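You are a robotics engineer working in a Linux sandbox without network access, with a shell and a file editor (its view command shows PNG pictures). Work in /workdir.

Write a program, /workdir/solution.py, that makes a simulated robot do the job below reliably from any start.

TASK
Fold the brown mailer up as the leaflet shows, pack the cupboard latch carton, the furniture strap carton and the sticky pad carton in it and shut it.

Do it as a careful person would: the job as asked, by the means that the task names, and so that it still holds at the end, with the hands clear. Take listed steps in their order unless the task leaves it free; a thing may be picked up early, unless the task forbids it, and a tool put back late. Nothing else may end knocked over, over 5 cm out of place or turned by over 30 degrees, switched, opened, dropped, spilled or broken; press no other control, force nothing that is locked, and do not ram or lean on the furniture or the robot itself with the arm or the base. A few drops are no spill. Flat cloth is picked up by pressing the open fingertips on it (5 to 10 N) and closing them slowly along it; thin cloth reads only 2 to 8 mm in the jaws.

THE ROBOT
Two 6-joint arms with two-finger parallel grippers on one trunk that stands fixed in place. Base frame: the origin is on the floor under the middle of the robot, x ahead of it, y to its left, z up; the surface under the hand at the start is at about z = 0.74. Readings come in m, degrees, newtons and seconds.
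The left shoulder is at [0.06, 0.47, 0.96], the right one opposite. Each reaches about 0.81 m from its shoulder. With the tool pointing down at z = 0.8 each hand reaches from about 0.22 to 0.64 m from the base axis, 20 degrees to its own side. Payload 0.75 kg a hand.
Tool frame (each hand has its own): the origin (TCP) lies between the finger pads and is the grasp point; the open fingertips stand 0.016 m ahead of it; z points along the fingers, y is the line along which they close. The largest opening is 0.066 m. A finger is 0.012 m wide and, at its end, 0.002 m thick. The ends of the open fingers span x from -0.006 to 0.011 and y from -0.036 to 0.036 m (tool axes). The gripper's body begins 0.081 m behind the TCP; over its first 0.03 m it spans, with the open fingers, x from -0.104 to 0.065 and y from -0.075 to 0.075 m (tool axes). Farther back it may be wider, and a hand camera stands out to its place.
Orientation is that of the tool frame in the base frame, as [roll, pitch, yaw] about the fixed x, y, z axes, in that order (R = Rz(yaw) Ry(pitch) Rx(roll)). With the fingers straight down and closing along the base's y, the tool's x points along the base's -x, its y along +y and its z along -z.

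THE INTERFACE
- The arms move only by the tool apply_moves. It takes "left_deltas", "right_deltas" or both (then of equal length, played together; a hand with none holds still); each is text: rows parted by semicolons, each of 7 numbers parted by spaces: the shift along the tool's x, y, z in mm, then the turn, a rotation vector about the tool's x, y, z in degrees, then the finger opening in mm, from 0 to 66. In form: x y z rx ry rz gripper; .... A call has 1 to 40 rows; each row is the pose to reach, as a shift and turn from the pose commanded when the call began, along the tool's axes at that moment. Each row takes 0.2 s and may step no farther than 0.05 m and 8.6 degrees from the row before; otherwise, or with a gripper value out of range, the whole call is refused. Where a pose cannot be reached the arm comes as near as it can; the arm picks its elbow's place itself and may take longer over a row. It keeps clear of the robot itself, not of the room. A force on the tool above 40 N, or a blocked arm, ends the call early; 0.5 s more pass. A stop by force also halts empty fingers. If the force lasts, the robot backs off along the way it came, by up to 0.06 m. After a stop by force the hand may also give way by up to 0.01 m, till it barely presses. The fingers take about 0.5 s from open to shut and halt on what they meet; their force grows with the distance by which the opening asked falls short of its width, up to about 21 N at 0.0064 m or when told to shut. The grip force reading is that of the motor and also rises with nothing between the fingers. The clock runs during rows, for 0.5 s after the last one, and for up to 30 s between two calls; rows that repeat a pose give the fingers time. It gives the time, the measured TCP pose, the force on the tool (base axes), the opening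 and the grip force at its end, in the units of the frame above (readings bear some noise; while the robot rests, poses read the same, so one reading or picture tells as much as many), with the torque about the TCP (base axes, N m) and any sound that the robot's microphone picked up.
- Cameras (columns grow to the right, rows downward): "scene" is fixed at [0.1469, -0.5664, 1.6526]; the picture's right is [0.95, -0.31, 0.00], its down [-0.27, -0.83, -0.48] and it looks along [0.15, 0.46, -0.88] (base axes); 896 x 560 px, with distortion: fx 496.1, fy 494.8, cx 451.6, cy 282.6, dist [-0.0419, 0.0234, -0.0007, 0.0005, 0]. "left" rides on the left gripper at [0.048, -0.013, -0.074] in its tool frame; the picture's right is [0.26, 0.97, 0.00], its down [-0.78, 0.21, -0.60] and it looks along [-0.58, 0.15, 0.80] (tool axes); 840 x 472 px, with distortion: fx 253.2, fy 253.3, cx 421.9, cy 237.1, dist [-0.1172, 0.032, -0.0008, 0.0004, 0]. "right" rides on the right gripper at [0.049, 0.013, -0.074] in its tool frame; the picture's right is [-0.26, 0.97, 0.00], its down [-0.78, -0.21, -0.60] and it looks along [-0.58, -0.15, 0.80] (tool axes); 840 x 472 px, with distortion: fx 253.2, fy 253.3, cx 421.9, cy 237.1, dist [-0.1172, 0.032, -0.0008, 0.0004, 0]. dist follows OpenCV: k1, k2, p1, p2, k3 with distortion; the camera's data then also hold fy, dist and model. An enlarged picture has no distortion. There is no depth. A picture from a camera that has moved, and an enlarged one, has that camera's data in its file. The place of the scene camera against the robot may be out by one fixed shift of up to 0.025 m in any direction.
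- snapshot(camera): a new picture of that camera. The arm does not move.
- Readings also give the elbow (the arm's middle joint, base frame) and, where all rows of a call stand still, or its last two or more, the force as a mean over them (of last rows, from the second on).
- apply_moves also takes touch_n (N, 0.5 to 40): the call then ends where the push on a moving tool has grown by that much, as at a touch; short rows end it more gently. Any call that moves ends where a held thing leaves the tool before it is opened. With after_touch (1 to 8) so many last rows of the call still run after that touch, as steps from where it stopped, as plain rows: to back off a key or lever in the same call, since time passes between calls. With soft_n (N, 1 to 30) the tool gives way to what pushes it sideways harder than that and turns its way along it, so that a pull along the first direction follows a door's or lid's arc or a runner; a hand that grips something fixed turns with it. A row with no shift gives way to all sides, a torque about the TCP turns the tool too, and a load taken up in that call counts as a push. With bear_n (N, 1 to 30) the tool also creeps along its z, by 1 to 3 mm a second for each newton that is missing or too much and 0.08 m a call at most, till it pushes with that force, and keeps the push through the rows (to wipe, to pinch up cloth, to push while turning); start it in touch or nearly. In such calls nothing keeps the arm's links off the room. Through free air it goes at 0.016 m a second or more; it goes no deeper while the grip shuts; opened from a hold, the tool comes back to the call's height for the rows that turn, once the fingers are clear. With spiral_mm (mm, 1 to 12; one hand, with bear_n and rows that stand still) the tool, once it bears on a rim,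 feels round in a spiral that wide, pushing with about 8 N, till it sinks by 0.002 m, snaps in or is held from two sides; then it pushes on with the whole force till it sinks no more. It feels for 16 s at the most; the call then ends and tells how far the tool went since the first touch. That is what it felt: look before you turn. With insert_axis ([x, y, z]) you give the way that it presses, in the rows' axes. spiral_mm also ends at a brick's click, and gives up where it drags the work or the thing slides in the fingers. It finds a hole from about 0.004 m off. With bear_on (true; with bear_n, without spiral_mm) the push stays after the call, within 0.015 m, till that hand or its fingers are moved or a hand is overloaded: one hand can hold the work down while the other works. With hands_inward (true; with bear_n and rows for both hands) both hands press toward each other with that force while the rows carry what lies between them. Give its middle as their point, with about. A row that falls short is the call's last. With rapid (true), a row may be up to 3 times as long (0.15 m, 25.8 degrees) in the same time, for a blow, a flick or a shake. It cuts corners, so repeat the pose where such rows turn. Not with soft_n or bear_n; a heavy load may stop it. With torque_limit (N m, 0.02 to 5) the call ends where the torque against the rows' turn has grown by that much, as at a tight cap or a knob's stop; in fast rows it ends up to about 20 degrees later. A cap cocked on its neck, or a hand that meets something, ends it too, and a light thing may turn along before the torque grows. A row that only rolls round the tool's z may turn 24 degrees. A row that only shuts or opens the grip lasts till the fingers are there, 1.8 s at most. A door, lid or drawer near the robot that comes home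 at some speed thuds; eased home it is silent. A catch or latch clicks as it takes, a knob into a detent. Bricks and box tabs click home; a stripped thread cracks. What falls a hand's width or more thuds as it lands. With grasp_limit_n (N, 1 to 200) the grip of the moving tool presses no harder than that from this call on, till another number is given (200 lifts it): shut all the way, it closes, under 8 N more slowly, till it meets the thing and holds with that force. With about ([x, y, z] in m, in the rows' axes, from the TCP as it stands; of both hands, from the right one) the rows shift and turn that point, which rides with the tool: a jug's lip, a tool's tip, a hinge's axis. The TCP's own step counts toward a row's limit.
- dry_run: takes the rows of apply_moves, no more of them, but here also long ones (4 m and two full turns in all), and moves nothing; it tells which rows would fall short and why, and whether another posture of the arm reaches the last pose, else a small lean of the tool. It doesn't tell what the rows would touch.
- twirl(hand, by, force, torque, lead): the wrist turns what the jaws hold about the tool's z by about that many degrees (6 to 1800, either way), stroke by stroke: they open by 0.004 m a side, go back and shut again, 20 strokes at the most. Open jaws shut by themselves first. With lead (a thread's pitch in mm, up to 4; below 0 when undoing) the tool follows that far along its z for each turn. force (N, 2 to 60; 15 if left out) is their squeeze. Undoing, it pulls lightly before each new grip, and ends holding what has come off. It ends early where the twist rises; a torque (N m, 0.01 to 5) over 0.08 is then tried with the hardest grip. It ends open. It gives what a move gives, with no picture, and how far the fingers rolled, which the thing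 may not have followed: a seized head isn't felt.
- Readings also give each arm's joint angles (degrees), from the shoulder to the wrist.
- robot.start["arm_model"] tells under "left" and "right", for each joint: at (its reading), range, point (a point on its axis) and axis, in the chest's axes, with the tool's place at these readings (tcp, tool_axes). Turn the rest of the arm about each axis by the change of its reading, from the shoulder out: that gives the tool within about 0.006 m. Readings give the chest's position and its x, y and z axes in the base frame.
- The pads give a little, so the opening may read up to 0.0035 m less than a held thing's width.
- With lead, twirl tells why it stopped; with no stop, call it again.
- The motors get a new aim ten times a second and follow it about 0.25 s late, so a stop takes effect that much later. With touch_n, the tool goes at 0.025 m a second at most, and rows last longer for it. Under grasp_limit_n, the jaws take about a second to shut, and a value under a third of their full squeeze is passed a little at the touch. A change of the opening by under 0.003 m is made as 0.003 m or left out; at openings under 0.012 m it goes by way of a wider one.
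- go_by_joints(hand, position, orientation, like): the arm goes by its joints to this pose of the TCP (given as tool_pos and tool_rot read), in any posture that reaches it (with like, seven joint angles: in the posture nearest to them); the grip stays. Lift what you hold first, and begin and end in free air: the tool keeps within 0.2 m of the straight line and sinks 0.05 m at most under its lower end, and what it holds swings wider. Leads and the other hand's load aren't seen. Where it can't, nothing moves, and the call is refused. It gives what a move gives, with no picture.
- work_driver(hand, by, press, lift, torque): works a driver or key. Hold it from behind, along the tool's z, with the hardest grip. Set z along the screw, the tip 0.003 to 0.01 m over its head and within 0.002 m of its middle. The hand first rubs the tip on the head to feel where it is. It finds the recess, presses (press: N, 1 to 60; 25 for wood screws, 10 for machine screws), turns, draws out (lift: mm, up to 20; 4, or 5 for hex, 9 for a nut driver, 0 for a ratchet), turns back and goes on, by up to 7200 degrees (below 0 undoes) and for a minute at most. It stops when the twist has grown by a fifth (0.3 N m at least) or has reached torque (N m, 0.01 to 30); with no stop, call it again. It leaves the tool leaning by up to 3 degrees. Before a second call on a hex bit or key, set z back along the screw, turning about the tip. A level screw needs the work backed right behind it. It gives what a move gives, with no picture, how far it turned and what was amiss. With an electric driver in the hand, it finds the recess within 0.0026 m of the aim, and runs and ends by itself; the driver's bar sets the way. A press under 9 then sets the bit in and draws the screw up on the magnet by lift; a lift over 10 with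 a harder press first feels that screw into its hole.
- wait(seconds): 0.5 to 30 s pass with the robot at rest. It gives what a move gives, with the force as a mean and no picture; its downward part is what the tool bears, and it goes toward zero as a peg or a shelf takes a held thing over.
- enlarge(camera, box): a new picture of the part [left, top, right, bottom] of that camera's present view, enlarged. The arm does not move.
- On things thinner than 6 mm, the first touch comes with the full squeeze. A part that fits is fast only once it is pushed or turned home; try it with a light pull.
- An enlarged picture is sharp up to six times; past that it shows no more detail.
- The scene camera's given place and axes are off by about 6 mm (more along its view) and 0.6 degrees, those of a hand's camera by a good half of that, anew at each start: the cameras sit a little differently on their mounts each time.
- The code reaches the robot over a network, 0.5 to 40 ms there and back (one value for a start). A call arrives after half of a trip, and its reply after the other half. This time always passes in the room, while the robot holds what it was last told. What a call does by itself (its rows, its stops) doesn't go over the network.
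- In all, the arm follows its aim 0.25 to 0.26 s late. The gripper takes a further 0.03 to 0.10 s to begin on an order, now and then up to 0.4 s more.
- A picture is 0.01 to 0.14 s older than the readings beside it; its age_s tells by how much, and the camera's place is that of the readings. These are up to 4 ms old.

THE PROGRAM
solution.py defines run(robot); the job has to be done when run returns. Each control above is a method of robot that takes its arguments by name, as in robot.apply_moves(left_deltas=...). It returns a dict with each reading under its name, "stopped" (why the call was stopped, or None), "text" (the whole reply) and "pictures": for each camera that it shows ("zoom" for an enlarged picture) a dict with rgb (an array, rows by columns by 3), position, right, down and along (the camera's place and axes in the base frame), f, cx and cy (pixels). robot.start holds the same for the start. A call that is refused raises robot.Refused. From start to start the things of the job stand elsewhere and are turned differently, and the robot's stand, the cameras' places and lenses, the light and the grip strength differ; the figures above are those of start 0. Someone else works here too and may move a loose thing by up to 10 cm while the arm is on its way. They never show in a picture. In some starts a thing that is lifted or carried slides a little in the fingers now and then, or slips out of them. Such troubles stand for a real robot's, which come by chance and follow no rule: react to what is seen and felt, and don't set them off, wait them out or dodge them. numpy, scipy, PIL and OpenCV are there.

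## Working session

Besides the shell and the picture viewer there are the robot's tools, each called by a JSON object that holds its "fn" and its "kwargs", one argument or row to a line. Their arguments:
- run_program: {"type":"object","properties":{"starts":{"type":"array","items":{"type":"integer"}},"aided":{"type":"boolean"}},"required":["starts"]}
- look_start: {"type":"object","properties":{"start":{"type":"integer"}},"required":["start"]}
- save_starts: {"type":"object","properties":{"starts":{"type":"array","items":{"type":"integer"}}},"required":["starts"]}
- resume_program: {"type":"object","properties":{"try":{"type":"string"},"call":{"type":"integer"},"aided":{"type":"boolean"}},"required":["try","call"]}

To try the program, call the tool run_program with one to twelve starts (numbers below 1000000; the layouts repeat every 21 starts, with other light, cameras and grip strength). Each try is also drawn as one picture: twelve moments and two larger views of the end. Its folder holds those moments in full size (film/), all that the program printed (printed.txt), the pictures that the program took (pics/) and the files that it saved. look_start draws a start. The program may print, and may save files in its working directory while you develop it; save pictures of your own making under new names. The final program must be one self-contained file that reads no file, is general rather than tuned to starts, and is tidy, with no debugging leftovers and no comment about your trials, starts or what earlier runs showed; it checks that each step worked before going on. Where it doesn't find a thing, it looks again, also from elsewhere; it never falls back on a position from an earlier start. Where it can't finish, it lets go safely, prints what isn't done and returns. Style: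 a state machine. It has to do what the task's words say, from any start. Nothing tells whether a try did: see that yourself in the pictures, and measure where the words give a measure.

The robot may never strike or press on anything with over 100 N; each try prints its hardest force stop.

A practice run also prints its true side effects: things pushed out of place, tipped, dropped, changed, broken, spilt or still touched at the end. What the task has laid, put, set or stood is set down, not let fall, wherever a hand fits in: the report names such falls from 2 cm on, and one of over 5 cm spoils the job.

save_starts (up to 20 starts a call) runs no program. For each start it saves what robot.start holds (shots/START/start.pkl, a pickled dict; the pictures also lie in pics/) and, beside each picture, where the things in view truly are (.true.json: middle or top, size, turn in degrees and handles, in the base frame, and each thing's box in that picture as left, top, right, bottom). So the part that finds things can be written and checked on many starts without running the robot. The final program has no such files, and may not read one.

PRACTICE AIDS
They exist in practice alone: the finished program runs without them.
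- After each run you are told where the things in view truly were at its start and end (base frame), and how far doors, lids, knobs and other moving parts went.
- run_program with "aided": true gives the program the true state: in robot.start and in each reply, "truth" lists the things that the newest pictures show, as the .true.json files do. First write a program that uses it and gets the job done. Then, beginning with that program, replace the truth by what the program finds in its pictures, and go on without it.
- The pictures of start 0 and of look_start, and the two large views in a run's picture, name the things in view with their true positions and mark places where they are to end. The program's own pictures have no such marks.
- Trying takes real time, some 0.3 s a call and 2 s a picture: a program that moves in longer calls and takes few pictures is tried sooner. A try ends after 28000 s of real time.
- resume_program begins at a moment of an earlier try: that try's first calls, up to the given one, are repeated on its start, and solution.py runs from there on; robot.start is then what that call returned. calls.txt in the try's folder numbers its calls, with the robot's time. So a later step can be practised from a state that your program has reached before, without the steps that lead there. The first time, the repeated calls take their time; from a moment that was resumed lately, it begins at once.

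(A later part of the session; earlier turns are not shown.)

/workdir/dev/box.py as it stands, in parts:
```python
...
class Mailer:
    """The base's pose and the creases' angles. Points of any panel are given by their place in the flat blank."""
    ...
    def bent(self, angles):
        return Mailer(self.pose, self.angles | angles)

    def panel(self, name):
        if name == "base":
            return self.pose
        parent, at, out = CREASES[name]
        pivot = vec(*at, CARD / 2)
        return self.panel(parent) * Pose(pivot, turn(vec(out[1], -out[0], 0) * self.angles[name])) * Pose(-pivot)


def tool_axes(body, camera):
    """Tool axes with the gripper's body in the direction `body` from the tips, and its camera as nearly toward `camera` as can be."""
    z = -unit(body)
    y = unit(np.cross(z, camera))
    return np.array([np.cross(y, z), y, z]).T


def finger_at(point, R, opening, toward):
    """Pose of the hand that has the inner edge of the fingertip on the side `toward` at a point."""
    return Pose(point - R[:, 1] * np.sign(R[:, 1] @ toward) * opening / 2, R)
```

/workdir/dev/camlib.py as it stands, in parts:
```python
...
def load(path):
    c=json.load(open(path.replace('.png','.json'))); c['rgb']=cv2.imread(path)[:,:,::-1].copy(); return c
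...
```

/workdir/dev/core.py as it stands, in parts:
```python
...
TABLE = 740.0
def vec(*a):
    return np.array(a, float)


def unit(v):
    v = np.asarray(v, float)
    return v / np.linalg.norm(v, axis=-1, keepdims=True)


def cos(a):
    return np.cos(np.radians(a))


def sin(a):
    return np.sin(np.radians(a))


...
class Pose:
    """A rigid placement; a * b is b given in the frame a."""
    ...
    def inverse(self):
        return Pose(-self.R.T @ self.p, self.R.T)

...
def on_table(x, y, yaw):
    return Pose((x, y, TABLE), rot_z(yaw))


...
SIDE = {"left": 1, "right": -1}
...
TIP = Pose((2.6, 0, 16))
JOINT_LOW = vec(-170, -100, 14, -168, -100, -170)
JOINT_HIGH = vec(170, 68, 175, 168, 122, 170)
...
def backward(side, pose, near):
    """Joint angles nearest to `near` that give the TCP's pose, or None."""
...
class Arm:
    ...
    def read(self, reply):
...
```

```bash
cd /workdir/dev; cat vision0.py e1.py e2.py k.py mont.py plot.py topv.py
```

```text
# ---------------------------------------------------------------- pictures

class View:
    """A picture with the pose and the lens of its camera."""

    def __init__(self, picture, pose=None):
        self.rgb = np.asarray(picture["rgb"])
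        axes = np.array([picture["right"], picture["down"], picture["along"]], float).T
        self.pose = pose or Pose(np.array(picture["position"], float) * 1000, Rotation.from_matrix(axes).as_matrix())
        self.focal = vec(picture["f"], picture.get("fy", picture["f"]))
        self.centre = vec(picture["cx"], picture["cy"])
        self.lens = np.array(picture.get("dist") if picture.get("dist") is not None else np.zeros(5), float)
        self.smooth = cv2.GaussianBlur(self.rgb.astype(np.float32), (0, 0), 0.7)
        self.tan = self.smooth @ np.float32([0.6, 1.0, -1.1])

    def pixels(self, points, pose=None):
        pose = pose or self.pose
        local = (points - pose.p) @ pose.R
        depth = np.maximum(local[..., 2], 1.0)
        x, y = np.clip(local[..., 0] / depth, -3, 3), np.clip(local[..., 1] / depth, -3, 3)
        k1, k2, p1, p2, k3 = self.lens
        r2 = x * x + y * y
        radial = 1 + r2 * (k1 + r2 * (k2 + r2 * k3))
        return np.stack([x * radial + 2 * p1 * x * y + p2 * (r2 + 2 * x * x),
                         y * radial + p1 * (r2 + 2 * y * y) + 2 * p2 * x * y], -1) * self.focal + self.centre

    def inside(self, pixels, margin=3):
        height, width = self.tan.shape
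        return ((pixels > margin) & (pixels < vec(width, height) - 1 - margin)).all(-1)

    def normals(self, points, along, outward, pose=None):
        """Pixels of edge points, and the edges' unit normals in the picture, on the side of `outward`."""
        pixels = self.pixels(points, pose)
        t = self.pixels(points + 0.1 * along, pose) - pixels
        n = np.stack([-t[:, 1], t[:, 0]], 1) / (np.linalg.norm(t, axis=1, keepdims=True) + 1e-12)
        side = np.sum(n * (self.pixels(points + 0.1 * outward, pose) - pixels), 1)
        return pixels, n * np.where(side < 0, -1, 1)[:, None]


def sample(image, pixels):
    flat = pixels.reshape(-1, pixels.shape[-2], 2).astype(np.float32)
    values = cv2.remap(image, flat, None, cv2.INTER_LINEAR, borderMode=cv2.BORDER_REPLICATE)
    return values.reshape(pixels.shape[:-1] + image.shape[2:])


def seek_steps(image, pixels, normals, radius, bright):
    """Where along each normal the image steps down from above `bright`, and by how much."""
    s = np.arange(-radius - 2, radius + 2.01, 0.5)
    v = sample(image, pixels[:, None] + normals[:, None] * s[:, None])
    drop, s = (v[:, 2:-6] - v[:, 6:-2]) * (v[:, :-8] > bright), s[4:-4]
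    k = np.clip(np.argmax(drop * np.exp(-0.7 * (s / radius) ** 2), 1), 1, len(s) - 2)
    before, peak, after = (drop[np.arange(len(k)), k + i] for i in (-1, 0, 1))
    curve = np.minimum(before - 2 * peak + after, -1e-6)
    return s[k] + 0.5 * np.clip(0.5 * (before - after) / curve, -1, 1), peak


def robust_step(J, offsets, noise, prior, x):
    """One step of a robust linear fit, drawn toward x = 0 by the information `prior`."""
    step = np.zeros(len(x))
    for i in range(8):
        weights = (1 + ((offsets - J @ step) / noise) ** 2) ** (-1 if i < 3 else -2) / noise ** 2
        information = (J * weights[:, None]).T @ J
        step = np.linalg.solve(information + prior, (J * weights[:, None]).T @ offsets - prior @ x)
    return step, offsets - J @ step, information


def along_edges(corners, step, shortest=4.5):
    """Points along a polyline, with its direction at each."""
    points, directions = [], []
    for a, b in zip(corners[:-1], corners[1:]):
        length = np.linalg.norm(b - a)
        count = max(1, int(length / step)) if length >= shortest else 0
        points += [a + (b - a) * (i + 0.5) / count for i in range(count)]
        directions += [(b - a) / length] * count
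    return np.reshape(points, (-1, len(corners[0]))), np.reshape(directions, (-1, len(corners[0])))


def fit_camera(view, pose, points, along, outward, spread, radii):
    """Moves the camera till the edges given lie on steps from tan to dark; gives its pose, the edges met and their information."""
    bright, x, prior = np.percentile(view.tan, 97), np.zeros(6), np.diag(1 / np.asarray(spread, float) ** 2)
    for radius in radii:
        now = pose.nudged(x)
        pixels, normals = view.normals(points, along, outward, now)
        seen = np.flatnonzero(view.inside(pixels))
        if len(seen) < 20:
            return pose, 0, 1, np.zeros((6, 6))
        offsets, strength = seek_steps(view.tan, pixels[seen], normals[seen], radius, 0.7 * bright)
        seen, offsets = seen[strength > 0.12 * bright], offsets[strength > 0.12 * bright]
        J = np.stack([np.sum((view.pixels(points[seen], now.nudged(0.01 * e)) - pixels[seen]) * normals[seen], 1) / 0.01
                      for e in np.eye(6)], 1)
        step, rest, information = robust_step(J, offsets, max(0.5, radius / 5), prior, x)
        x += step
    return pose.nudged(x), int((np.abs(rest) < 1).sum()), max(len(rest), 1), information


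# ---------------------------------------------------------------- hand cameras against the fingers

def finger_edges(width):
    """Points on the open fingers' outline as the hand camera sees it, in the tool's frame."""
    lines = [((7.5, 0, 16), (-2.3, -0.1, 15.6), (0, 1, 0)),
             ((-2.3, -0.1, 15.6), (-13.0, 2.9, -13.6), (1, 0, 0)),
             ((7.6, 1.7, 15.9), (12.0, 11.8, -6.7), (-1, 0, 0))]
    parts = []
    for mirror in (vec(1, 1, 1), vec(1, -1, 1)):
        for a, b, inward in lines:
            points, along = along_edges((np.array([a, b]) + (0, width / 2, 0)) * mirror, 1.0)
            parts.append((points[1:-1], along[1:-1], np.tile(inward * mirror, (len(points) - 2, 1))))
    return [np.vstack(p) for p in zip(*parts)]


def fit_eye(arm, view):
    """Finds the hand camera's true place on the gripper from the open fingers, seen against the card."""
    points, along, inward = finger_edges(arm.width)
    coarse = cv2.GaussianBlur(view.tan, (0, 0), 3)

    def contrast(shift):
        pixels, normals = view.normals(points[::3], along[::3], inward[::3], arm.eye.shifted(shift))
        v = sample(coarse, np.stack([pixels - 3 * normals, pixels + 3 * normals], 1))
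        return np.mean(v[:, 0] - v[:, 1])

    shifts = [arm.eye.R @ (a, b, c) for a in range(-10, 11, 2) for b in range(-10, 11, 2) for c in range(-16, 17, 4)]
    start = arm.eye.shifted(max(shifts, key=contrast))
    eye, met, tried, _ = fit_camera(view, start, points, along, inward, [5] * 3 + [0.15] * 3, (8, 5, 3, 2, 2))
    return (eye, met) if met > 0.6 * len(points) else (None, met)


# ---------------------------------------------------------------- the flat blank

CARD = 2.8
HALF_OUTLINE = np.array([
    (-115, 0), (-117.5, 7), (-125.4, 10.5), (-125.4, 90.7), (-123.1, 90.7), (-121.7, 116), (-107.9, 141.5), (-63, 141.5),
    (-59.6, 138), (-59.6, 93), (-57.9, 96), (-57.9, 163.5), (-53.6, 163.5), (-51, 234.8), (51, 234.8), (53.6, 163.5),
    (57.9, 163.5), (57.9, 96), (59.6, 93), (59.6, 138), (63, 141.5), (107.9, 141.5), (121.7, 116), (123.1, 90.7),
    (125.8, 90.7), (125.8, 82.5), (128.5, 82.5), (129, 90), (132.5, 100), (146, 119), (160, 131.5), (174, 141), (207.3, 141),
    (228, 82.5), (235.3, 82.5), (235.3, 77), (278, 77), (288, 74), (295, 67), (297.5, 57), (297.5, 0)])
OUTLINE = np.vstack([HALF_OUTLINE, (HALF_OUTLINE * (1, -1))[-2::-1]])
SLOT = np.array([(17.8, 83.7), (41.3, 83.7), (41.3, 88.5), (17.8, 88.5), (17.8, 83.7)])
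SLOTS = [(SLOT * (a, b))[::a * b] for a in (1, -1) for b in (1, -1)]


def blank_edges():
    points, along = (np.vstack(p) for p in zip(*(along_edges(line, 4.0) for line in [OUTLINE] + SLOTS)))
    keep = ~((np.abs(points[:, 1]) > 234) & (np.abs(np.abs(points[:, 0]) - 29.5) < 12.5))
    along = np.c_[along, np.zeros(len(along))][keep]
    return np.c_[points, np.full(len(points), CARD)][keep], along, np.cross(Z, along)


BLANK_EDGES = blank_edges()


def camera_over_blank(view, blank, spread=(10, 10, 10, 3.5, 3.5, 3.5), radii=(30, 30, 22, 16, 12, 8, 6, 4, 3, 3, 3)):
    """The camera's pose in the flat blank's frame, with the fit's information, or None."""
    pose, met, tried, information = fit_camera(view, blank.inverse() * view.pose, *BLANK_EDGES, spread, radii)
    return (pose, information) if met >= 120 and met > 0.8 * tried else None


def calibrate(arms, sights, blank):
    """Fits both arms' errors and the blank's place to the sights: (arm, joints, camera pose over the blank, information)."""
    floor = np.diag(np.repeat([0.3, 0.07], 3) ** 2)
    weights = [np.linalg.cholesky(np.linalg.inv(np.linalg.inv(s[3] + 1e-6 * np.eye(6)) + floor)).T for s in sights]

    def misfits(x):
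        flat = on_table(*x[36:]).inverse()
        return np.array([w @ (flat * arm.pose_at(q, x[:18] if arm is arms[0] else x[18:36]) * TIP.inverse() * arm.eye).minus(seen)
                         for (arm, q, seen, _), w in zip(sights, weights)])

    def costs(x):
        return np.r_[misfits(x).ravel(), x[:36] / np.tile(CALIBRATION_SPREAD, 2)]

    x = np.r_[arms[0].calibration, arms[1].calibration, blank.p[:2], atan2(blank.R[1, 0], blank.R[0, 0])]
    x = least_squares(costs, x, method="lm").x
    x = least_squares(costs, x, loss="soft_l1", f_scale=2.5).x
    arms[0].calibration, arms[1].calibration = x[:18], x[18:36]
    return on_table(*x[36:]), np.sqrt((misfits(x) ** 2).mean(1))
def run(robot):
    robot=Counted(robot); m=Motion(robot); L,R=m.arms['left'],m.arms['right']
    t=robot.truth['brown mailer']; blank=on_table(t['centre'][0]*1000,t['centre'][1]*1000,t['yaw']+90)
    m.swing(R,Pose((300,-400,940),grip_axes(180)))
    sights=[]
    for A,s in ((L,1),(R,-1)):
        for k,(x,y,z,yaw,lx,ly) in enumerate([(340,90,830,120,0,5),(300,60,880,170,-5,0),(380,40,800,130,-15,20),(300,120,790,90,0,25),(400,120,840,60,15,0),(440,80,800,10,10,10),(280,30,800,190,15,5),(350,160,870,100,0,-15),(330,60,790,40,-10,15)]):
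            P=Pose((x,y*s+blank.p[1]/2,z),grip_axes(s*yaw,lx,s*ly))
            try: m.move({A:[Way(P,66)]},step=35)
            except Trouble as e: print(k,e); continue
            rep(m,A); m.settle(A); rep(m,A,'    s')
            v=shot(m,A)
            if k==0:
                eye,met=fit_eye(A,v); print('eye',met,eye.p,turn_vector(eye.R@A.eye.R.T)); A.eye=eye; v.pose=A.camera_pose()
            f=camera_over_blank(v,blank)
            if f: sights.append((A,A.joints.copy(),*f))
            else: print('no fit',k)
        m.move({A:[Pose((330,300*s,900),grip_axes(140*s))]},step=35)
    blank,mis=calibrate([L,R],sights,blank); print(blank.p,atan2(blank.R[1,0],blank.R[0,0]),mis,L.calibration,R.calibration,sep='\n')
    checkpoint(m,'cal',blank=blank)
def run(robot):
    m,ex=restore(robot,'/workdir/runs/010_start2/ck_a.pkl'); B=ex['blank']; L,R=m.arms['left'],m.arms['right']
    P=lambda u,v,z,*a: B*Pose((u,v,z),grip_axes(*a))
    def fin(tag): print(tag,'finger',B.inverse()(L.pose((0,L.width/2+.85,0))),'F',B.R.T@L.force)
    m.move({L:[Way(L.goal.shifted((0,0,30)),push=(0,0,0))]})
    m.move({R:[Way(P(0,-30,15,-90,0,-15),push=(0,0,0)),P(85,-40,15,-90,0,-20),Way(P(85,-40,3,-90,0,-20),step=4),Way(push=(0,0,-15))]}); rep(m,R,'press',B)
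    w=50
    F=lambda u,v,z: B*fpose((u,v,z),A,w,1)
    for f,d in ((7,6),(9,7),(6,6)):
        A=grip_axes(180,0,8)
        m.move({L:[Way(F(85,143.5,30),w,push=(0,0,0)),F(85,143.5,12)]}); m.settle(L); fin('up')
        m.move({L:[Way(F(85,143.5,0),step=3),Way(push=(0,0,-d))]}); fin('down')
        m.move({L:[Way(F(85,142.2,0),push=B.R@(0,-f,-d))]}); fin('push%d'%f); peek(m,L,'push',80)
        for a in (12,20,30,40,50):
            A=grip_axes(180,0,8+a/3)
            m.move({L:[Way(F(85,90+52.3*cos(a),1+52.3*sin(a)),push=B.R@(0,-f*cos(a),-f*sin(a)),step=4)]},free=False); fin('a%d'%a); peek(m,L,'a%d'%a,80)
            if m.robot.truth['left back ear']['now']<4: break
        m.move({L:[Way(F(85,165,44),push=(0,0,0))]}); peek(m,L,'off')
        if m.robot.truth['left back ear']['now']>4: break
    else: return
    A=grip_axes(180,0,45); w=0
    m.move({L:[Way(F(85,160,10),0),Way(F(85,150,2.5),step=5)]}); m.settle(L); fin('low')
    m.move({L:[Way(F(85,135,2.5),step=3)]}); fin('under'); peek(m,L,'under')
    A=grip_axes(180,0,40)
    arc=lambda a,r=38: F(85,90+r*cos(a)+3*sin(a),1.4+r*sin(a)-3*cos(a))
    for top in (60,90,120,140,160):
        m.move({L:[arc(a) for a in range(20,top+1,10)]},step=8); fin('top%d'%top); peek(m,L,'top%d'%top,250)
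        m.move({L:[arc(a) for a in range(top,19,-10)]+[F(85,135,4)]},step=8); peek(m,L,'rel%d'%top,250)
    m.take(m.robot.wait(seconds=20)); peek(m,L,'wait',250)
exec(open('/workdir/dev/core.py').read())
np.set_printoptions(precision=1, suppress=True, linewidth=170)
def ik(side,pose,near=None):
    q=backward(side,pose*TIP.inverse(),vec(30,0,100,0,70,0) if near is None else near)
    return q
import sys,cv2,numpy as np
def mont(ims,cols,w=None,out='/workdir/v/a.png'):
    w=w or min(ims[0].shape[1],1792//cols); h=int(w*0.628); T=[]
    for im in ims:
        s=min(w/im.shape[1],h/im.shape[0]); r=cv2.resize(im,None,fx=s,fy=s,interpolation=cv2.INTER_AREA if s<1 else cv2.INTER_CUBIC)[:h,:w]
        t=np.zeros((h,w,3),np.uint8); t[:r.shape[0],:r.shape[1]]=r; T.append(t)
    while len(T)%cols: T.append(0*T[0])
    cv2.imwrite(out,np.vstack([np.hstack(T[i:i+cols]) for i in range(0,len(T),cols)]))
if __name__=='__main__':
    ims=[]
    for f in sys.argv[2:]:
        im=cv2.imread(f); im=(255*(im/255.)**0.75).astype(np.uint8); cv2.putText(im,f.split('/')[-1][:-4],(5,25),0,0.8,(0,255,255),2); ims.append(im)
    mont(ims,int(sys.argv[1]))
import numpy as np,cv2
def plots(P,cols=3,W=560,H=330,out='/workdir/v/a.png'):
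    T=[]
    for title,series in P:
        im=np.full((H,W,3),255,np.uint8)
        xs=np.concatenate([np.asarray(s[0],float) for s in series]); ys=np.concatenate([np.asarray(s[1],float) for s in series])
        x0,x1,y0,y1=xs.min(),xs.max()+1e-9,ys.min(),ys.max()+1e-9
        f=lambda x,y:(int(50+(x-x0)/(x1-x0)*(W-70)),int(H-25-(y-y0)/(y1-y0)*(H-50)))
        for k in range(5):
            x=x0+(x1-x0)*k/4;y=y0+(y1-y0)*k/4
            cv2.line(im,f(x,y0),f(x,y1),(220,220,220));cv2.line(im,f(x0,y),f(x1,y),(220,220,220))
            cv2.putText(im,'%.3g'%x,(f(x,y0)[0]-15,H-8),0,.4,(0,0,0));cv2.putText(im,'%.3g'%y,(2,f(x0,y)[1]),0,.4,(0,0,0))
        for s,c in zip(series,[(200,0,0),(0,0,220),(0,150,0),(0,150,200),(150,0,150),(80,80,80)]*3):
            p=[f(x,y) for x,y in zip(s[0],s[1])]
            for a in p: cv2.circle(im,a,2,c,-1)
            if len(s)<3:
                for a,b in zip(p,p[1:]): cv2.line(im,a,b,c,1,cv2.LINE_AA)
        cv2.putText(im,title,(60,15),0,.5,(0,0,0)); T.append(im)
    while len(T)%cols: T.append(T[0]*0)
    cv2.imwrite(out,np.vstack([np.hstack(T[i:i+cols]) for i in range(0,len(T),cols)]))
exec(open('/workdir/dev/core.py').read()); exec(open('/workdir/dev/vision0.py').read())
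import pickle
def top(v,x0=100,x1=860,y0=-520,y1=520,s=2.2,z=TABLE):
    xs=np.arange(x1,x0,-s); ys=np.arange(y1,y0,-s)
    G=np.stack(list(np.meshgrid(xs,ys,indexing='ij'))+[np.full((len(xs),len(ys)),z)],-1)
    px=v.pixels(G); im=sample(v.rgb,px); im[~v.inside(px,0)]=0
    return im
if __name__=='__main__':
    T=[]
    for n in range(20):
        st=pickle.load(open(f'/workdir/shots/{n}/start.pkl','rb'))
        im=top(View(st['pictures']['scene']),s=2.4)[:,:,::-1]; im=np.ascontiguousarray((255*(im/255.)**.7).astype(np.uint8))
        for x in (170,600,700): cv2.line(im,(0,int((860-x)/2.4)),(500,int((860-x)/2.4)),(0,255,255),1)
        cv2.line(im,(int(520/2.4),0),(int(520/2.4),400),(0,255,255),1)
        cv2.putText(im,str(n),(5,25),0,.8,(0,255,255),2); T.append(im)
    cv2.imwrite('/workdir/v/a.png',np.vstack([np.hstack(T[i:i+4]) for i in range(0,20,4)]))
```

View /workdir/start0/pics/000_scene.png

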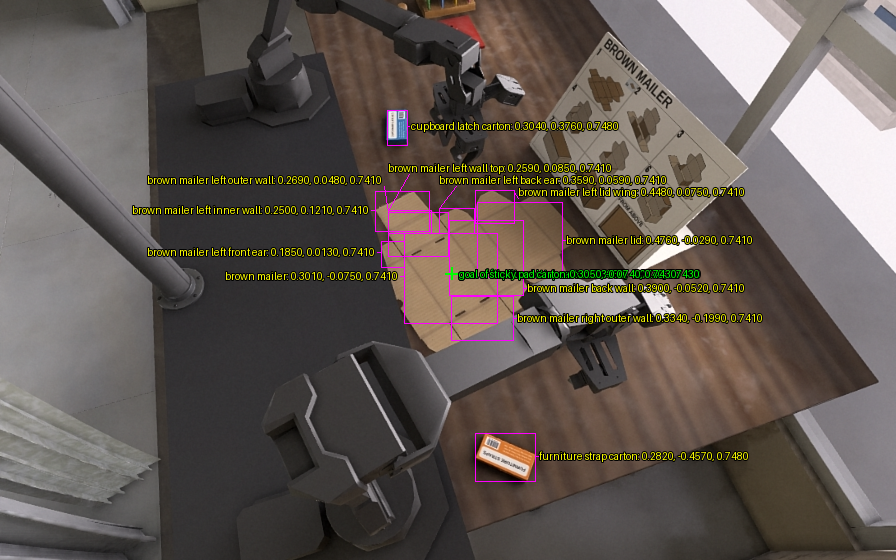

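```bash
cd /workdir/dev; cat >> box.py <<'EOF'


def _panels():
    halves = {"front ear": [(-59.6, 90), (-123.1, 90), (-121.7, 116), (-107.9, 141.5), (-63, 141.5), (-59.6, 138)],
              "back ear": [(59.6, 90), (59.6, 138), (63, 141.5), (107.9, 141.5), (121.7, 116), (123.1, 90)],
              "outer wall": [(-57.9, 93.4), (-57.9, 162.3), (57.9, 162.3), (57.9, 93.4)],
              "wall top": [(-57.9, 162.3), (-53.6, 169.1), (53.6, 169.1), (57.9, 162.3)],
              "inner wall": [(-53.6, 169.1), (-51, 234.8), (51, 234.8), (53.6, 169.1)],
              "lid wing": [(128.5, 82), (129, 90), (132.5, 100), (146, 119), (160, 131.5), (174, 141), (207.3, 141), (228, 82)]}
    panels = {f"{side} {name}": (np.array(corners, float) * (1, s))[::s] for name, corners in halves.items() for side, s in SIDE.items()}
    for name, half in {"base": [(-56.5, 93.4), (56.6, 93.4)], "front wall": [(-125.4, 90), (-56.5, 90)], "back wall": [(56.6, 90), (125.8, 90)],
                       "lid": [(125.8, 82), (235.3, 82)], "tuck flap": [(235.3, 77), (278, 77), (288, 74), (295, 67), (297.5, 57)]}.items():
        panels[name] = np.vstack([half, (np.array(half) * (1, -1))[::-1]])
    return panels


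PANELS = _panels()
EOF
cat > chk.py <<'EOF'
for _f in ('core','vision0','box'): exec(open('/workdir/dev/%s.py'%_f).read())
np.set_printoptions(precision=1, suppress=True, linewidth=170)
def _fr(z0,x0,y0,z1,x1,y1,n=5):
    P=[]
    for t in np.linspace(0,1,max(2,int(abs(z1-z0)/5))):
        xa=np.array(x0)*(1-t)+np.array(x1)*t; ya=np.array(y0)*(1-t)+np.array(y1)*t; z=-(z0*(1-t)+z1*t)
        nx=max(2,int(abs(xa[1]-xa[0])/6)+1); ny=max(2,int(abs(ya[1]-ya[0])/6)+1)
        for i,x in enumerate(np.linspace(*xa,nx)):
            for j,y in enumerate(np.linspace(*ya,ny)):
                if i in(0,nx-1) or j in(0,ny-1) or t in(0,1): P.append((x,y,z))
    return np.array(P)
_FING=np.vstack([_fr(0,(-4.9,4.9),(0,1.7),50,(-25,22),(4.9,24)),_fr(50,(-25,22),(4.9,24),81,(-28,25),(8,37))])
_BODY={'rail':_fr(81,(-22,18),(-75,75),110,(-22,18),(-75,75)),'cam':_fr(90,(25,63),(-22,22),125,(25,63),(-22,22)),
 'dummy':_fr(116,(-107,-30),(-22,22),156,(-107,-30),(-22,22)),'wrist':_fr(110,(-30,30),(-32,32),235,(-30,30),(-32,32))}
def parts(pose,w):
    F=np.vstack([_FING+(0,w/2,0),(_FING+(0,w/2,0))*(1,-1,1)])
    d={'tip':F[F[:,2]>-12],'fing':F[F[:,2]<=-12]}|_BODY
    return {k:pose(v) for k,v in d.items()}
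def poly_dist(poly,Q):
    a=poly;b=np.roll(poly,-1,0);e=b-a
    t=np.clip(((Q[:,None,:2]-a)*e).sum(-1)/(e*e).sum(-1),0,1); d=np.linalg.norm(Q[:,None,:2]-a-t[...,None]*e,axis=-1).min(1)
    cr=e[:,0]*(Q[:,None,1]-a[:,1])-e[:,1]*(Q[:,None,0]-a[:,0]); ins=(cr<=0).all(1)|(cr>=0).all(1)
    return np.hypot(np.where(ins,0,d),Q[:,2]-1.4)-1.4
NEAR={1:vec(45,0,100,0,70,0),-1:vec(45,0,100,0,70,0)}
def check(tag,side,pose,w,box=None,other=None,lim=12,skip=(),leaf=600):
    q=backward(side,pose*TIP.inverse(),NEAR[side]); out=[]
    if q is not None: NEAR[side]=q
    P=parts(pose,w)
    for k,p in P.items():
        if k!='tip' and p[:,2].min()-TABLE<lim: out.append('%s/table %.0f'%(k,p[:,2].min()-TABLE))
        d=np.hypot(np.maximum(p[:,0]-170,0),np.maximum(p[:,2]-833,0)).min()
        if d<lim+10: out.append('%s/platform %.0f'%(k,d))
        d=(leaf+0.2*(p[:,2]-TABLE)-p[:,0]).min()
        if d<lim: out.append('%s/leaflet %.0f'%(k,d))
        if box:
            for n,poly in PANELS.items():
                if n in skip: continue
                d=poly_dist(poly,box.panel(n).inverse()(p)).min()
                if d<(lim if k not in('tip','fing') else 3): out.append('%s/%s %.0f'%(k,''.join(x[0] for x in n.split()) if ' ' in n else n,d))
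    if other:
        from scipy.spatial import cKDTree
        d=cKDTree(np.vstack(list(parts(*other).values()))).query(np.vstack(list(P.values())))[0].min()
        if d<30: out.append('other %.0f'%d)
    bad=q is None or (q<JOINT_LOW).any() or (q>JOINT_HIGH).any()
    print(tag,'UNREACH' if bad else '',None if q is None else np.round(q).astype(int),', '.join(out))
def draw(items,centre,out='/workdir/v/a.png',views=((200,25),(270,5),(180,89)),s=1.25):
    rows=[]
    for box,hands in items:
        T=[]
        for az,el in views:
            d=vec(cos(el)*cos(az),cos(el)*sin(az),sin(el)); r=unit(np.cross(Z,d)); u=np.cross(d,r)
            im=np.full((400,560,3),255,np.uint8); f=lambda p:np.c_[280+s*(p-centre)@r,260-s*(p-centre)@u].astype(np.int32)
            for n,poly in PANELS.items(): cv2.polylines(im,[f(box.panel(n)(np.c_[poly,np.full(len(poly),1.4)]))],True,(30,100,170),1,cv2.LINE_AA)
            for (pose,w),c in zip(hands,((200,0,0),(0,130,0))):
                for p in parts(pose,w).values():
                    for x,y in f(p):
                        if 0<=x<560 and 0<=y<400: im[y,x]=c
            T.append(im)
        rows.append(np.hstack(T))
    cv2.imwrite(out,np.vstack(rows))
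EOF
cat > d1.py <<'EOF'
exec(open('/workdir/dev/chk.py').read())
def ear_grip(box,end,s,a,e,beta,cam,r=47,out=9):
    side='left' if s>0 else 'right'; su=1 if end=='back' else -1
    b=box.bent({end+' wall':a,f'{side} {end} ear':e}); E=b.panel(f'{side} {end} ear')
    return b,E*Pose((su*(56.5+r),s*(90+out),1.4),tool_axes((su*sin(beta),s*cos(beta),0),(cam,0,0)))
for end,cam,x0,x1 in (('back',-1,300,385),('front',1,385,385),('front',-1,385,385)):
  print(end,cam); NEAR[1]=vec(45,0,100,0,70,0)
  for a in (0,20,45,70,90,110,130,150,175):
    box=Mailer(on_table(x0 if a<100 else x1,0,0),{'back wall':88} if end=='front' else {})
    beta=25 if end=='back' else 25*min(1,a/70)
    b,P=ear_grip(box,end,1,a,48*cos(a),beta,cam)
    hold=(box.pose*Pose((-10,-30,3),tool_axes((-.45,-.35,1),(1,0,0))),0) if a<=100 else None
    check('a%d'%a,1,P,2.8,b,hold,skip=(f'left {end} ear',))
    if a in(0,90): check('   hold',-1,*hold,b,skip=('base',))
EOF
python3 d1.py; cat ../runs/019_start2/printed.txt | cut -c1-200 | tail -22
```

```text
back -1
a0  [ 29  53  78  53  67 -11] fing/table 9, rail/table 6
   hold  [ 69  35 108 -55  18 -57] fing/table 10, dummy/platform 0
a20  [ 32  41  96  60  47 -30] 
a45  [ 34  34 113  94  36 -84] 
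a70  [  32   36  120  114   48 -133] 
a90  [  31   38  120  109   55 -157] 
   hold  [ 69  35 108 -55  18 -57] fing/table 10, dummy/platform 0
a110  [  25   44  100   86   56 -159] 
a130 UNREACH [  29   40  102   78   47 -174] 
a150 UNREACH [  35   35  109   82   32 -193] 
a175 UNREACH [  44   35  119  148   21 -270] rail/liw 11
front 1
a0  [ 46  31 127 -70 -30 -58] dummy/platform 4
   hold  [ 59  40  98 -36  17 -85] fing/table 10
a20  [ 42  31 123 -87 -37 -31] 
a45  [ 36  34 121 -86 -49 -15] 
a70  [ 34  35 124 -76 -53   2] 
a90  [ 33  36 125 -66 -56  19] 
   hold  [ 59  40  98 -36  17 -85] fing/table 10, fing/rfe 1, fing/fw -1, rail/rfe -1, rail/fw -1
a110  [ 35  34 126 -60 -49  42] 
a130  [ 36  32 121 -72 -37  79] 
a150  [  35   35  110 -104  -38  128] dummy/llw -1
a175  [  32   47   90 -124  -59  163] rail/liw 11, rail/llw 11, dummy/llw 9, wrist/llw -0
front -1
a0  [ 46  31 126 109  30 -57] 
   hold  [ 59  40  98 -36  17 -85] fing/table 10
a20  [ 41  32 123  92  38 -31] 
a45  [ 35  35 121  93  49 -15] 
a70  [ 33  36 123 104  53   1] dummy/table 9
a90  [ 33  37 125 114  56  18] dummy/table 0, dummy/liw 11
   hold  [ 59  40  98 -36  17 -85] fing/table 10, fing/rfe 1, fing/fw -1, rail/rfe -1, rail/fw -1
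a110  [ 35  35 126 121  50  41] dummy/table 9
a130  [ 36  32 122 109  38  77] 
a150  [ 35  34 111  77  37 127] 
a175  [ 32  46  92  57  58 162] cam/lbe 8, cam/llw 8, wrist/llw -0
  [9 a80] bw=55 rbe=0 rfe=2 row=2 | base [0.348, -0.004, 0.746] -6.0 tilt 3
  [10 a80] bw=56 lbe=19 rbe=0 rfe=2 row=2 | base [0.348, -0.004, 0.746] -6.0 tilt 3
a100 l t139.0 tip [ 59.6 107.9  43.1] err [10.4  7.8  0.5] F [  8.7   2.6 -12.3] w9.0
  [11 a100] bw=80 rbe=-2 rfe=2 row=2 | base [0.348, -0.004, 0.746] -6.0 tilt 3
  [12 a100] bw=80 lbe=10 rbe=-2 rfe=2 row=2 | base [0.348, -0.004, 0.746] -6.0 tilt 3
Traceback (most recent call last):
  File "solution.py", line 694, in run
    m.move({L:[fork(a) for a in (90,80,70,60,55)]+[fork(55,30)]},step=10); film(m,C,600,'rel'); peek(m,L,'rel',250)
    ~~~~~~^^^^^^^^^^^^^^^^^^^^^^^^^^^^^^^^^^^^^^^^^^^^^^^^^^^^^^^^^^^^^^^
  File "solution.py", line 282, in move
    self.send(aims, **options)
    ~~~~~~~~~^^^^^^^^^^^^^^^^^
  File "solution.py", line 626, in send
    try: _send(self, aims, **o)
         ~~~~~^^^^^^^^^^^^^^^^^
  File "solution.py", line 269, in send
    raise Trouble(f"a move ended early: {self.reply['stopped'] or self.reply['text']}")
<run_path>.Trouble: a move ended early: stopped in row 5 (left hand): the held thing left the tool; the commanded pose is now the measured one
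```

```bash
cd /workdir/dev; python3 -c "
import pickle
s=pickle.load(open('../shots/2/start.pkl','rb'))
print([j['range'] for j in s['arm_model']['left']['joints']] if 'joints' in s['arm_model']['left'] else s['arm_model']['left'])
print(s.keys())
import json;print(json.load(open([f for f in __import__('glob').glob('../shots/2/pics/*scene.true.json')][0]))[:3] if 1 else '')
" | cut -c1-1500
```

```text
{'at': [60.86, 18.52, 0.0, 66.33, 0.06, 96.1, 60.58], 'range': [[-175.0, 175.0], [-104.0, 70.0], [0.0, 0.0], [2.0, 178.0], [-175.0, 175.0], [-105.0, 126.0], [-175.0, 175.0]], 'point': [[0.06, 0.47, -0.0481], [0.06, 0.47, 0.0], [0.06, 0.47, 0.0], [0.1339, 0.3374, 0.2655], [0.2309, 0.1634, 0.2835], [0.2794, 0.0764, 0.2925], [0.2784, 0.0779, 0.1877]], 'axis': [[0.0, 0.0, -1.0], [0.8735, 0.4869, 0.0], [0.0, 0.0, 0.0], [0.8735, 0.4869, 0.0], [-0.4849, 0.8699, -0.0897], [0.8735, 0.4868, -0.0011], [0.009, -0.0139, 0.9999]], 'slides': [False, False, False, False, False, False, False], 'tcp': [0.2777, 0.0792, 0.0927], 'tool_axes': [[-1.0, 0.0042, 0.0083], [0.0043, 0.9999, 0.0139], [-0.0082, 0.0139, -0.9999]]}
dict_keys(['stopped', 'text', 't', 'left_tool_pos', 'left_tool_rot', 'left_wrist_force', 'left_ft_torque', 'left_gripper_width', 'left_gripper_force', 'left_joint angles', 'left_elbow', 'right_tool_pos', 'right_tool_rot', 'right_wrist_force', 'right_ft_torque', 'right_gripper_width', 'right_gripper_force', 'right_joint angles', 'right_elbow', 'chest position', 'chest axes', 'pictures', 'arm_model'])Traceback (most recent call last):
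  File "<string>", line 6, in <module>
    import json;print(json.load(open([f for f in __import__('glob').glob('../shots/2/pics/*scene.true.json')][0]))[:3] if 1 else '')
                      ~~~~~~~~~~~~~~~~~~~~~~~~~~~~~~~~~~~~~~~~~~~~~~~~~~~~~~~~~~~~~~~~~~~~~~~~~~~~~~~~~~~~~~~~~~~~^^^^
KeyError: slice(None, 3, None)
```

```bash
cd /workdir/dev; cat > d1.py <<'EOF'
exec(open('/workdir/dev/chk.py').read())
def ear_grip(box,end,s,a,e,beta,cam,r=47,out=9):
    side='left' if s>0 else 'right'; su=1 if end=='back' else -1
    b=box.bent({end+' wall':a,f'{side} {end} ear':e}); E=b.panel(f'{side} {end} ear')
    return b,E*Pose((su*(56.5+r),s*(90+out),1.4),tool_axes((su*sin(beta),s*cos(beta),0),(cam,0,0)))
for th in (0,-15,15):
  print(th); NEAR[1]=vec(30,40,100,90,50,-150)
  for a,e,beta in ((90,0,20),(110,-16,20),(130,-30,10),(150,-42,0),(177,-48,0),(177,-48,-15)):
    box=Mailer(on_table(385,0,th))
    b,P=ear_grip(box,'back',1,a,e,beta,-1)
    check('a%d e%d b%d'%(a,e,beta),1,P,2.8,b,skip=('left back ear',))
EOF
python3 d1.py
```

```text
0
a90 e0 b20  [  24   47  101  100   61 -147] 
a110 e-16 b20  [  24   47   98   88   61 -162] 
a130 e-30 b10 UNREACH [  25   49   93   78   65 -176] 
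a150 e-42 b0 UNREACH [  27   48   90   66   63 -183] 
a177 e-48 b0 UNREACH [  34   39  105   75   37 -208] 
a177 e-48 b-15 UNREACH [  31   46   91   59   55 -195] rail/liw 10
-15
a90 e0 b20  [  23   57   78   81   71 -132] 
a110 e-16 b20  [  24   57   74   72   74 -149] 
a130 e-30 b10  [  25   60   67   64   80 -165] 
a150 e-42 b0 UNREACH [  27   59   65   54   80 -177] 
a177 e-48 b0 UNREACH [  31   46   89   57   51 -203] 
a177 e-48 b-15 UNREACH [  30   56   70   48   72 -193] rail/liw 10
15
a90 e0 b20  [  29   41  119  126   57 -163] 
a110 e-16 b20 UNREACH [  28   40  116  113   54 -177] 
a130 e-30 b10 UNREACH [  28   41  112  100   55 -189] 
a150 e-42 b0 UNREACH [  30   40  108   85   50 -192] 
a177 e-48 b0 UNREACH [  40   34  117  104   25 -221] 
a177 e-48 b-15 UNREACH [  34   39  107   78   42 -201] rail/liw 10
```

```bash
cd /workdir/dev; cat > d1.py <<'EOF'
exec(open('/workdir/dev/chk.py').read())
def ear_grip(box,end,s,a,e,beta,cam,r=47,out=9):
    side='left' if s>0 else 'right'; su=1 if end=='back' else -1
    b=box.bent({end+' wall':a,f'{side} {end} ear':e}); E=b.panel(f'{side} {end} ear')
    return b,E*Pose((su*(56.5+r),s*(90+out),1.4),tool_axes((su*sin(beta),s*cos(beta),0),(cam,0,0)))
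for end,cam,x0,x1,beta,near in (('back',1,300,385,30,(29,53,78,53,67,169)),('front',1,400,400,17,(46,31,127,-70,-30,-58)),('front',-1,400,400,30,(46,31,127,109,30,-58))):
  print(end,cam); NEAR[1]=vec(*near)
  for a in (0,20,45,70,90,110,130,150,177):
    box=Mailer(on_table(x0 if a<100 else x1,0,0),{'back wall':88} if end=='front' else {})
    b,P=ear_grip(box,end,1,a,(53 if a<90 else 50)*cos(a),beta,cam)
    hold=(box.pose*Pose((-10,-30,3),tool_axes((-.3,-.35,1),(-1,0,0))),0) if end=='back' else (box.pose*Pose((12,-45,3),tool_axes((0,-.8,1),(1,0,0))),0)
    check('a%d'%a,1,P,2.8,b,hold if a<=110 else None,skip=(f'left {end} ear',))
    if a in(0,90,110): check('   hold',-1,*hold,b,skip=('base',))
EOF
python3 d1.py
```

```text
back 1
a0 UNREACH [ 30  56  72  47  74 177] fing/table 10
   hold  [ 65  35 106 -23  17  89] 
a20  [ 33  42  91  50  52 161] 
a45  [ 35  33 111  81  34 112] 
a70  [ 33  34 120 109  43  53] cam/llw 6
a90  [ 32  36 120 106  50  27] cam/llw 4
   hold  [ 65  35 106 -23  17  89] dummy/rlw -1, dummy/lid -1, dummy/tf 5
a110  [ 27  42 100  83  51  24] cam/llw 5
   hold  [55 40 94 -7 21 64] dummy/rlw -1, dummy/lid -1, dummy/tf 3
a130  [ 30  38 103  76  42   9] cam/llw 12
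a150  [ 37  34 110  81  25 -12] 
a177 UNREACH [  47   35  120  173   22 -114] fing/table 12, rail/liw 9
front 1
a0  [  56   29  130  -14  -20 -104] dummy/platform 0
   hold  [ 40  44  93  64  32 166] fing/table 10, cam/rbe 1, cam/rlw 0, cam/bw 9, cam/lid 2
a20  [ 46  28 124 -86 -24 -29] 
a45  [ 35  34 117 -95 -48  -8] 
a70  [ 30  41 117 -81 -63   3] 
a90  [ 30  42 122 -65 -66  15] cam/liw 12
   hold  [ 40  44  93  64  32 166] fing/table 10, cam/rbe 1, cam/rlw 0, cam/bw 9, cam/lid 2
a110  [ 34  39 126 -52 -58  34] 
   hold  [ 40  44  93  64  32 166] fing/table 10, cam/rbe 1, cam/rlw 0, cam/bw 9, cam/lid 2
a130  [ 36  34 123 -55 -41  63] 
a150  [ 36  34 113 -90 -31 116] dummy/llw 3
a177  [  32   45   93 -123  -51  164] dummy/llw 8, wrist/llw 10
front -1
a0 UNREACH [  63   31  132  205   31 -133] fing/table 10, cam/platform 9, wrist/platform 14
   hold  [ 40  44  93  64  32 166] fing/table 10, cam/rbe 1, cam/rlw 0, cam/bw 9, cam/lid 2
a20  [ 53  26 128 141  13 -69] 
a45  [ 41  28 122  92  32  -9] 
a70  [ 34  34 120  98  48   8] 
a90  [ 33  35 122 108  50  25] 
   hold  [ 40  44  93  64  32 166] fing/table 10, cam/rbe 1, cam/rlw 0, cam/bw 9, cam/lid 2
a110  [ 34  33 122 111  44  51] 
   hold  [ 40  44  93  64  32 166] fing/table 10, cam/rbe 1, cam/rlw 0, cam/bw 9, cam/lid 2
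a130  [ 35  32 116  93  36  94] 
a150  [ 34  37 103  63  42 140] cam/llw 5
a177 UNREACH [ 31  52  80  50  68 170] fing/table 12, rail/liw 9, rail/llw 3, rail/lid 11, cam/lbe 3, cam/llw 8, wrist/llw -1
```

```bash
cd /workdir/dev; cat > d1.py <<'EOF'
exec(open('/workdir/dev/chk.py').read())
tan=lambda a:np.tan(np.radians(a))
for cam in ((-1,0,0),(0,-1,0),(0,1,0)):
  print('press back',cam); NEAR[-1]=vec(40,40,90,20,50,0)
  for a,lu,lv in ((122,15,35),(150,10,35),(178,5,35),(110,30,40),(90,45,45)):
    b=Mailer(on_table(400,0,0),{'back wall':a}); p=b.panel('back wall')((56.6+50,-60,0))
    check('a%d'%a,-1,Pose(p,tool_axes((tan(lu),-tan(lv),1),cam)),0,b,skip=('back wall',))
for cam in ((1,0,0),(-1,0,0),(0,-1,0)):
  print('hold back',cam); NEAR[-1]=vec(40,40,90,0,50,0)
  for x in (305,400):
    b=Mailer(on_table(x,0,0),{'back wall':100})
    check('x%d'%x,-1,b.pose*Pose((-10,-10,3),tool_axes((-tan(17),-tan(12),1),cam)),0,b,skip=('base',))
for cam in ((0,1,0),(0,-1,0)):
  print('front',cam); NEAR[1]=vec(60,40,90,0,50,0); NEAR[-1]=vec(40,40,90,40,30,0)
  for a,lu in ((0,12),(45,15),(90,15),(120,20),(150,28),(178,32)):
    b=Mailer(on_table(405,0,0),{'back wall':88,'front wall':a}); p=b.panel('front wall')((-125.4+(8 if a>80 else 0),-18,0))
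    R=tool_axes((-tan(lu),tan(10),1),cam); H=(b.pose*Pose((20,-82,3),tool_axes((0,-1,1.05),(-1,0,0))),0)
    check('a%d'%a,1,finger_at(p,R,18,-X),18,b,H,skip=('front wall',))
    if cam[1]>0: check('   hold',-1,*H,b,skip=('base',))
EOF
python3 d1.py
```

```text
press back (-1, 0, 0)
a122  [35 47 77 45 56  5] fing/rbe 3, cam/rlw 2
a150  [37 44 86 48 46  1] 
a178  [38 44 91 53 38 -5] tip/base 0
a110  [31 56 61 48 74  3] cam/rlw 5
a90 UNREACH [29 75 28 52 96 10] fing/lid 1, cam/rlw 1, dummy/leaflet -19
press back (0, -1, 0)
a122  [ 35  47  77  45  56 -76] fing/rlw 2, fing/lid 2, rail/rlw -1, rail/lid 8
a150  [ 37  44  86  48  46 -83] 
a178  [ 39  44  91  53  38 -91] tip/base -1, fing/table 11
a110  [ 31  56  61  48  73 -68] fing/rlw 3, fing/lid 3, rail/rlw -1
a90 UNREACH [ 29  74  29  52  95 -50] fing/rlw 1, fing/lid 2, rail/rlw -1, rail/lid 7, wrist/leaflet 7
press back (0, 1, 0)
a122  [ 35  46  78  45  56 103] fing/rbe 3, fing/rlw 1, fing/lid 3, rail/rlw -1, rail/lid 9
a150  [37 44 87 49 46 96] 
a178  [38 44 92 54 38 87] tip/base -1, fing/table 11
a110  [ 31  56  63  48  73 111] fing/rbe 2, fing/rlw 2, rail/rlw -1
a90 UNREACH [ 29  72  33  52  94 128] fing/rbe 2, fing/rlw 0, fing/lid 2, rail/rlw -1, rail/lid 9, wrist/leaflet 7
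hold back (1, 0, 0)
x305  [ 68  39  95 -22  30 -93] cam/lid 11, dummy/platform 0
x400  [  58   46   82  -14   34 -111] cam/lid 11
hold back (-1, 0, 0)
x305  [ 67  39  95 -22  30  86] dummy/lid -1, dummy/tf 1
x400  [ 57  46  81 -13  35  69] dummy/lid -1, dummy/tf 1
hold back (0, -1, 0)
x305  [ 68  40  94 -22  31  -7] rail/platform 20, rail/lid -1
x400  [ 57  46  81 -14  35 -24] rail/lid -1
front (0, 1, 0)
a0  [ 68  44  83 -11  39 -15] rail/platform 22
   hold  [ 33  44  97  75  37 -29] fing/table 9, rail/table 10, rail/riw 7, wrist/rlw 9
a45  [ 67  40  82 -14  45 -15] 
   hold  [ 33  44  97  75  37 -29] fing/table 9, rail/table 10, rail/riw 7, wrist/rlw 9
a90  [ 62  42  74 -11  49 -23] 
   hold  [ 33  44  97  75  37 -29] fing/table 9, rail/table 10, rail/riw 7, wrist/rlw 9
a120  [ 61  44  72 -17  46 -21] 
   hold  [ 33  44  97  75  37 -29] fing/table 9, rail/table 10, rail/riw 7, wrist/rlw 9
a150  [ 62  48  73 -30  41 -11] 
   hold  [ 33  44  97  75  37 -29] fing/table 9, fing/rfe 0, fing/fw 3, rail/table 10, rail/riw 7, wrist/rlw 9
a178  [ 62  51  73 -39  38  -3] tip/base 1
   hold  [ 33  44  97  75  37 -29] tip/rfe 2, tip/fw -0, fing/table 9, rail/table 10, rail/riw 7, wrist/rlw 9
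front (0, -1, 0)
a0  [ 68  44  85 -12  38 165] rail/platform 22
a45  [ 67  39  83 -14  44 165] 
a90  [ 62  41  76 -11  48 157] 
a120  [ 61  44  74 -17  46 159] 
a150  [ 61  47  74 -31  41 169] 
a178 UNREACH [ 62  51  74 -40  38 178] tip/base 1
```

```bash
cd /workdir/dev; cat > d1.py <<'EOF'
exec(open('/workdir/dev/chk.py').read())
tan=lambda a:np.tan(np.radians(a))
for cam in ((-1,0,0),(0,0,1),(0,0,-1)):
  print('press back',cam); NEAR[-1]=vec(40,40,90,50,50,0)
  for a,d in ((122,(.25,-.7,.7)),(150,(.15,-.65,.75)),(178,(.1,-.6,.8)),(105,(.35,-.75,.55)),(88,(.45,-.8,.45))):
    b=Mailer(on_table(400,0,0),{'back wall':a}); p=b.panel('back wall')((56.6+48,-72,-3))
    check('a%d'%a,-1,Pose(p,tool_axes(d,cam)),0,b,skip=())
for cam,d in (((1,0,0),(-.3,-.2,1)),((1,0,0),(-.25,-.6,1)),((1,-.5,0),(-.25,-.5,1))):
  print('hold back',cam,d); NEAR[-1]=vec(40,40,90,0,50,-90)
  for x,a in ((305,70),(400,95)):
    b=Mailer(on_table(x,0,0),{'back wall':a})
    check('x%d'%x,-1,b.pose*Pose((0,-10,3),tool_axes(d,cam)),0,b,skip=('base',))
EOF
python3 d1.py
```

```text
press back (-1, 0, 0)
a122  [ 30  48  80  57  58 -11] tip/bw -1, fing/rbe 1, fing/bw 2, cam/rlw 9
a150  [ 33  44  89  58  47 -11] tip/bw 0
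a178  [36 44 92 56 41 -9] tip/bw 2
a105  [ 27  55  71  62  70 -16] tip/rbe 2, tip/bw -1, fing/rbe 0, fing/bw 2, cam/rlw 3
a88  [ 25  63  58  65  80 -17] tip/rbe 2, tip/bw -1, fing/rbe 1, fing/rlw 1, fing/bw 0, cam/rlw 7, dummy/leaflet -12
press back (0, 0, 1)
a122  [30 48 81 58 58 65] tip/rbe 3, tip/bw 1, rail/rlw -0
a150  [33 44 90 59 47 68] tip/bw -0
a178  [36 44 93 57 40 72] tip/base 2, tip/bw -0
a105  [27 55 72 63 70 59] tip/bw 1, fing/bw 3, rail/rlw 6
a88  [25 63 59 65 80 59] tip/bw -0, fing/rbe 1, fing/rlw -1, fing/bw -1, cam/rlw 6, dummy/table 4
press back (0, 0, -1)
a122  [  31   47   81   58   58 -114] tip/bw 1, rail/rlw -1
a150  [  34   43   90   58   47 -111] tip/bw -0
a178  [  36   44   92   56   40 -107] tip/base 2, tip/bw -0
a105  [  27   54   72   63   70 -120] tip/bw 1, fing/bw 3, rail/rlw 2
a88  [  25   62   60   65   80 -121] tip/bw -0, fing/rbe 1, fing/rlw -1, fing/bw -1, rail/rlw 9
hold back (1, 0, 0) (-0.3, -0.2, 1)
x305  [ 67  40  93 -21  32 -96] dummy/platform 0
x400  [  57   47   79  -13   36 -113] cam/lid 11
hold back (1, 0, 0) (-0.25, -0.6, 1)
x305  [  61   36  107   48    5 -163] fing/table 10, dummy/platform 1
x400  [  50   43   93   37   15 -160] fing/table 10, cam/rlw 6, cam/bw 10, cam/lid 4
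hold back (1, -0.5, 0) (-0.25, -0.5, 1)
x305  [ 62  37 104   4  10 -96] dummy/platform 5
x400  [  52   43   90   18   19 -117] cam/rlw 9, cam/lid 2
```

```bash
cd /workdir/dev; cat > d1.py <<'EOF'
exec(open('/workdir/dev/chk.py').read())
def ear_grip(box,end,s,a,e,beta,cam,r=47,out=9):
    side='left' if s>0 else 'right'; su=1 if end=='back' else -1
    b=box.bent({end+' wall':a,f'{side} {end} ear':e}); E=b.panel(f'{side} {end} ear')
    return b,E*Pose((su*(56.5+r),s*(90+out),1.4),tool_axes((su*sin(beta),s*cos(beta),0),(cam,0,0)))
for y,th in ((0,0),(-30,-10)):
  print(y,th); NEAR[1]=vec(30,40,100,60,50,0)
  for a,e in ((0,50),(30,42),(60,25),(90,0),(110,-25),(130,-50),(130,-65),(150,-65),(150,-75),(177,-65),(177,-75)):
    box=Mailer(on_table(305 if a<90 else 385,y,th))
    b,P=ear_grip(box,'back',1,a,e,15,-1)
    check('a%d e%d'%(a,e),1,P,2.8,b,skip=('left back ear',))
EOF
python3 d1.py
```

```text
0 0
a0 e50  [ 31  47  88  56  54 -13] fing/table 12
a30 e42  [ 34  35 111  93  33 -68] 
a60 e25  [  34   38  123  129   51 -133] 
a90 e0  [  23   50  101  103   66 -150] cam/table 11, cam/liw 8
a110 e-25  [  23   52   87   78   70 -156] 
a130 e-50  [  29   49   79   52   68 -156] 
a130 e-65  [  32   55   62   38   81 -146] 
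a150 e-65  [  37   42   85   34   54 -154] 
a150 e-75  [  39   45   76   23   63 -146] 
a177 e-65  [  45   34  107   32   15 -160] 
a177 e-75  [  48   35  100    1   26 -130] 
-30 -10
a0 e50  [34 58 65 48 65 -5] fing/table 12
a30 e42  [ 36  43  95  74  39 -53] 
a60 e25  [  35   43  108  112   49 -120] 
a90 e0  [  26   57   82   92   69 -137] cam/table 11, cam/liw 8
a110 e-25  [  26   62   64   70   79 -144] 
a130 e-50  [  32   61   54   47   81 -150] 
a130 e-65 UNREACH [  35   74   23   36  101 -139] 
a150 e-65  [  38   51   67   31   65 -156] 
a150 e-75  [  41   55   57   21   74 -150] 
a177 e-65  [  45   39   96   32   24 -169] 
a177 e-75  [  48   41   90    7   31 -145] 
```

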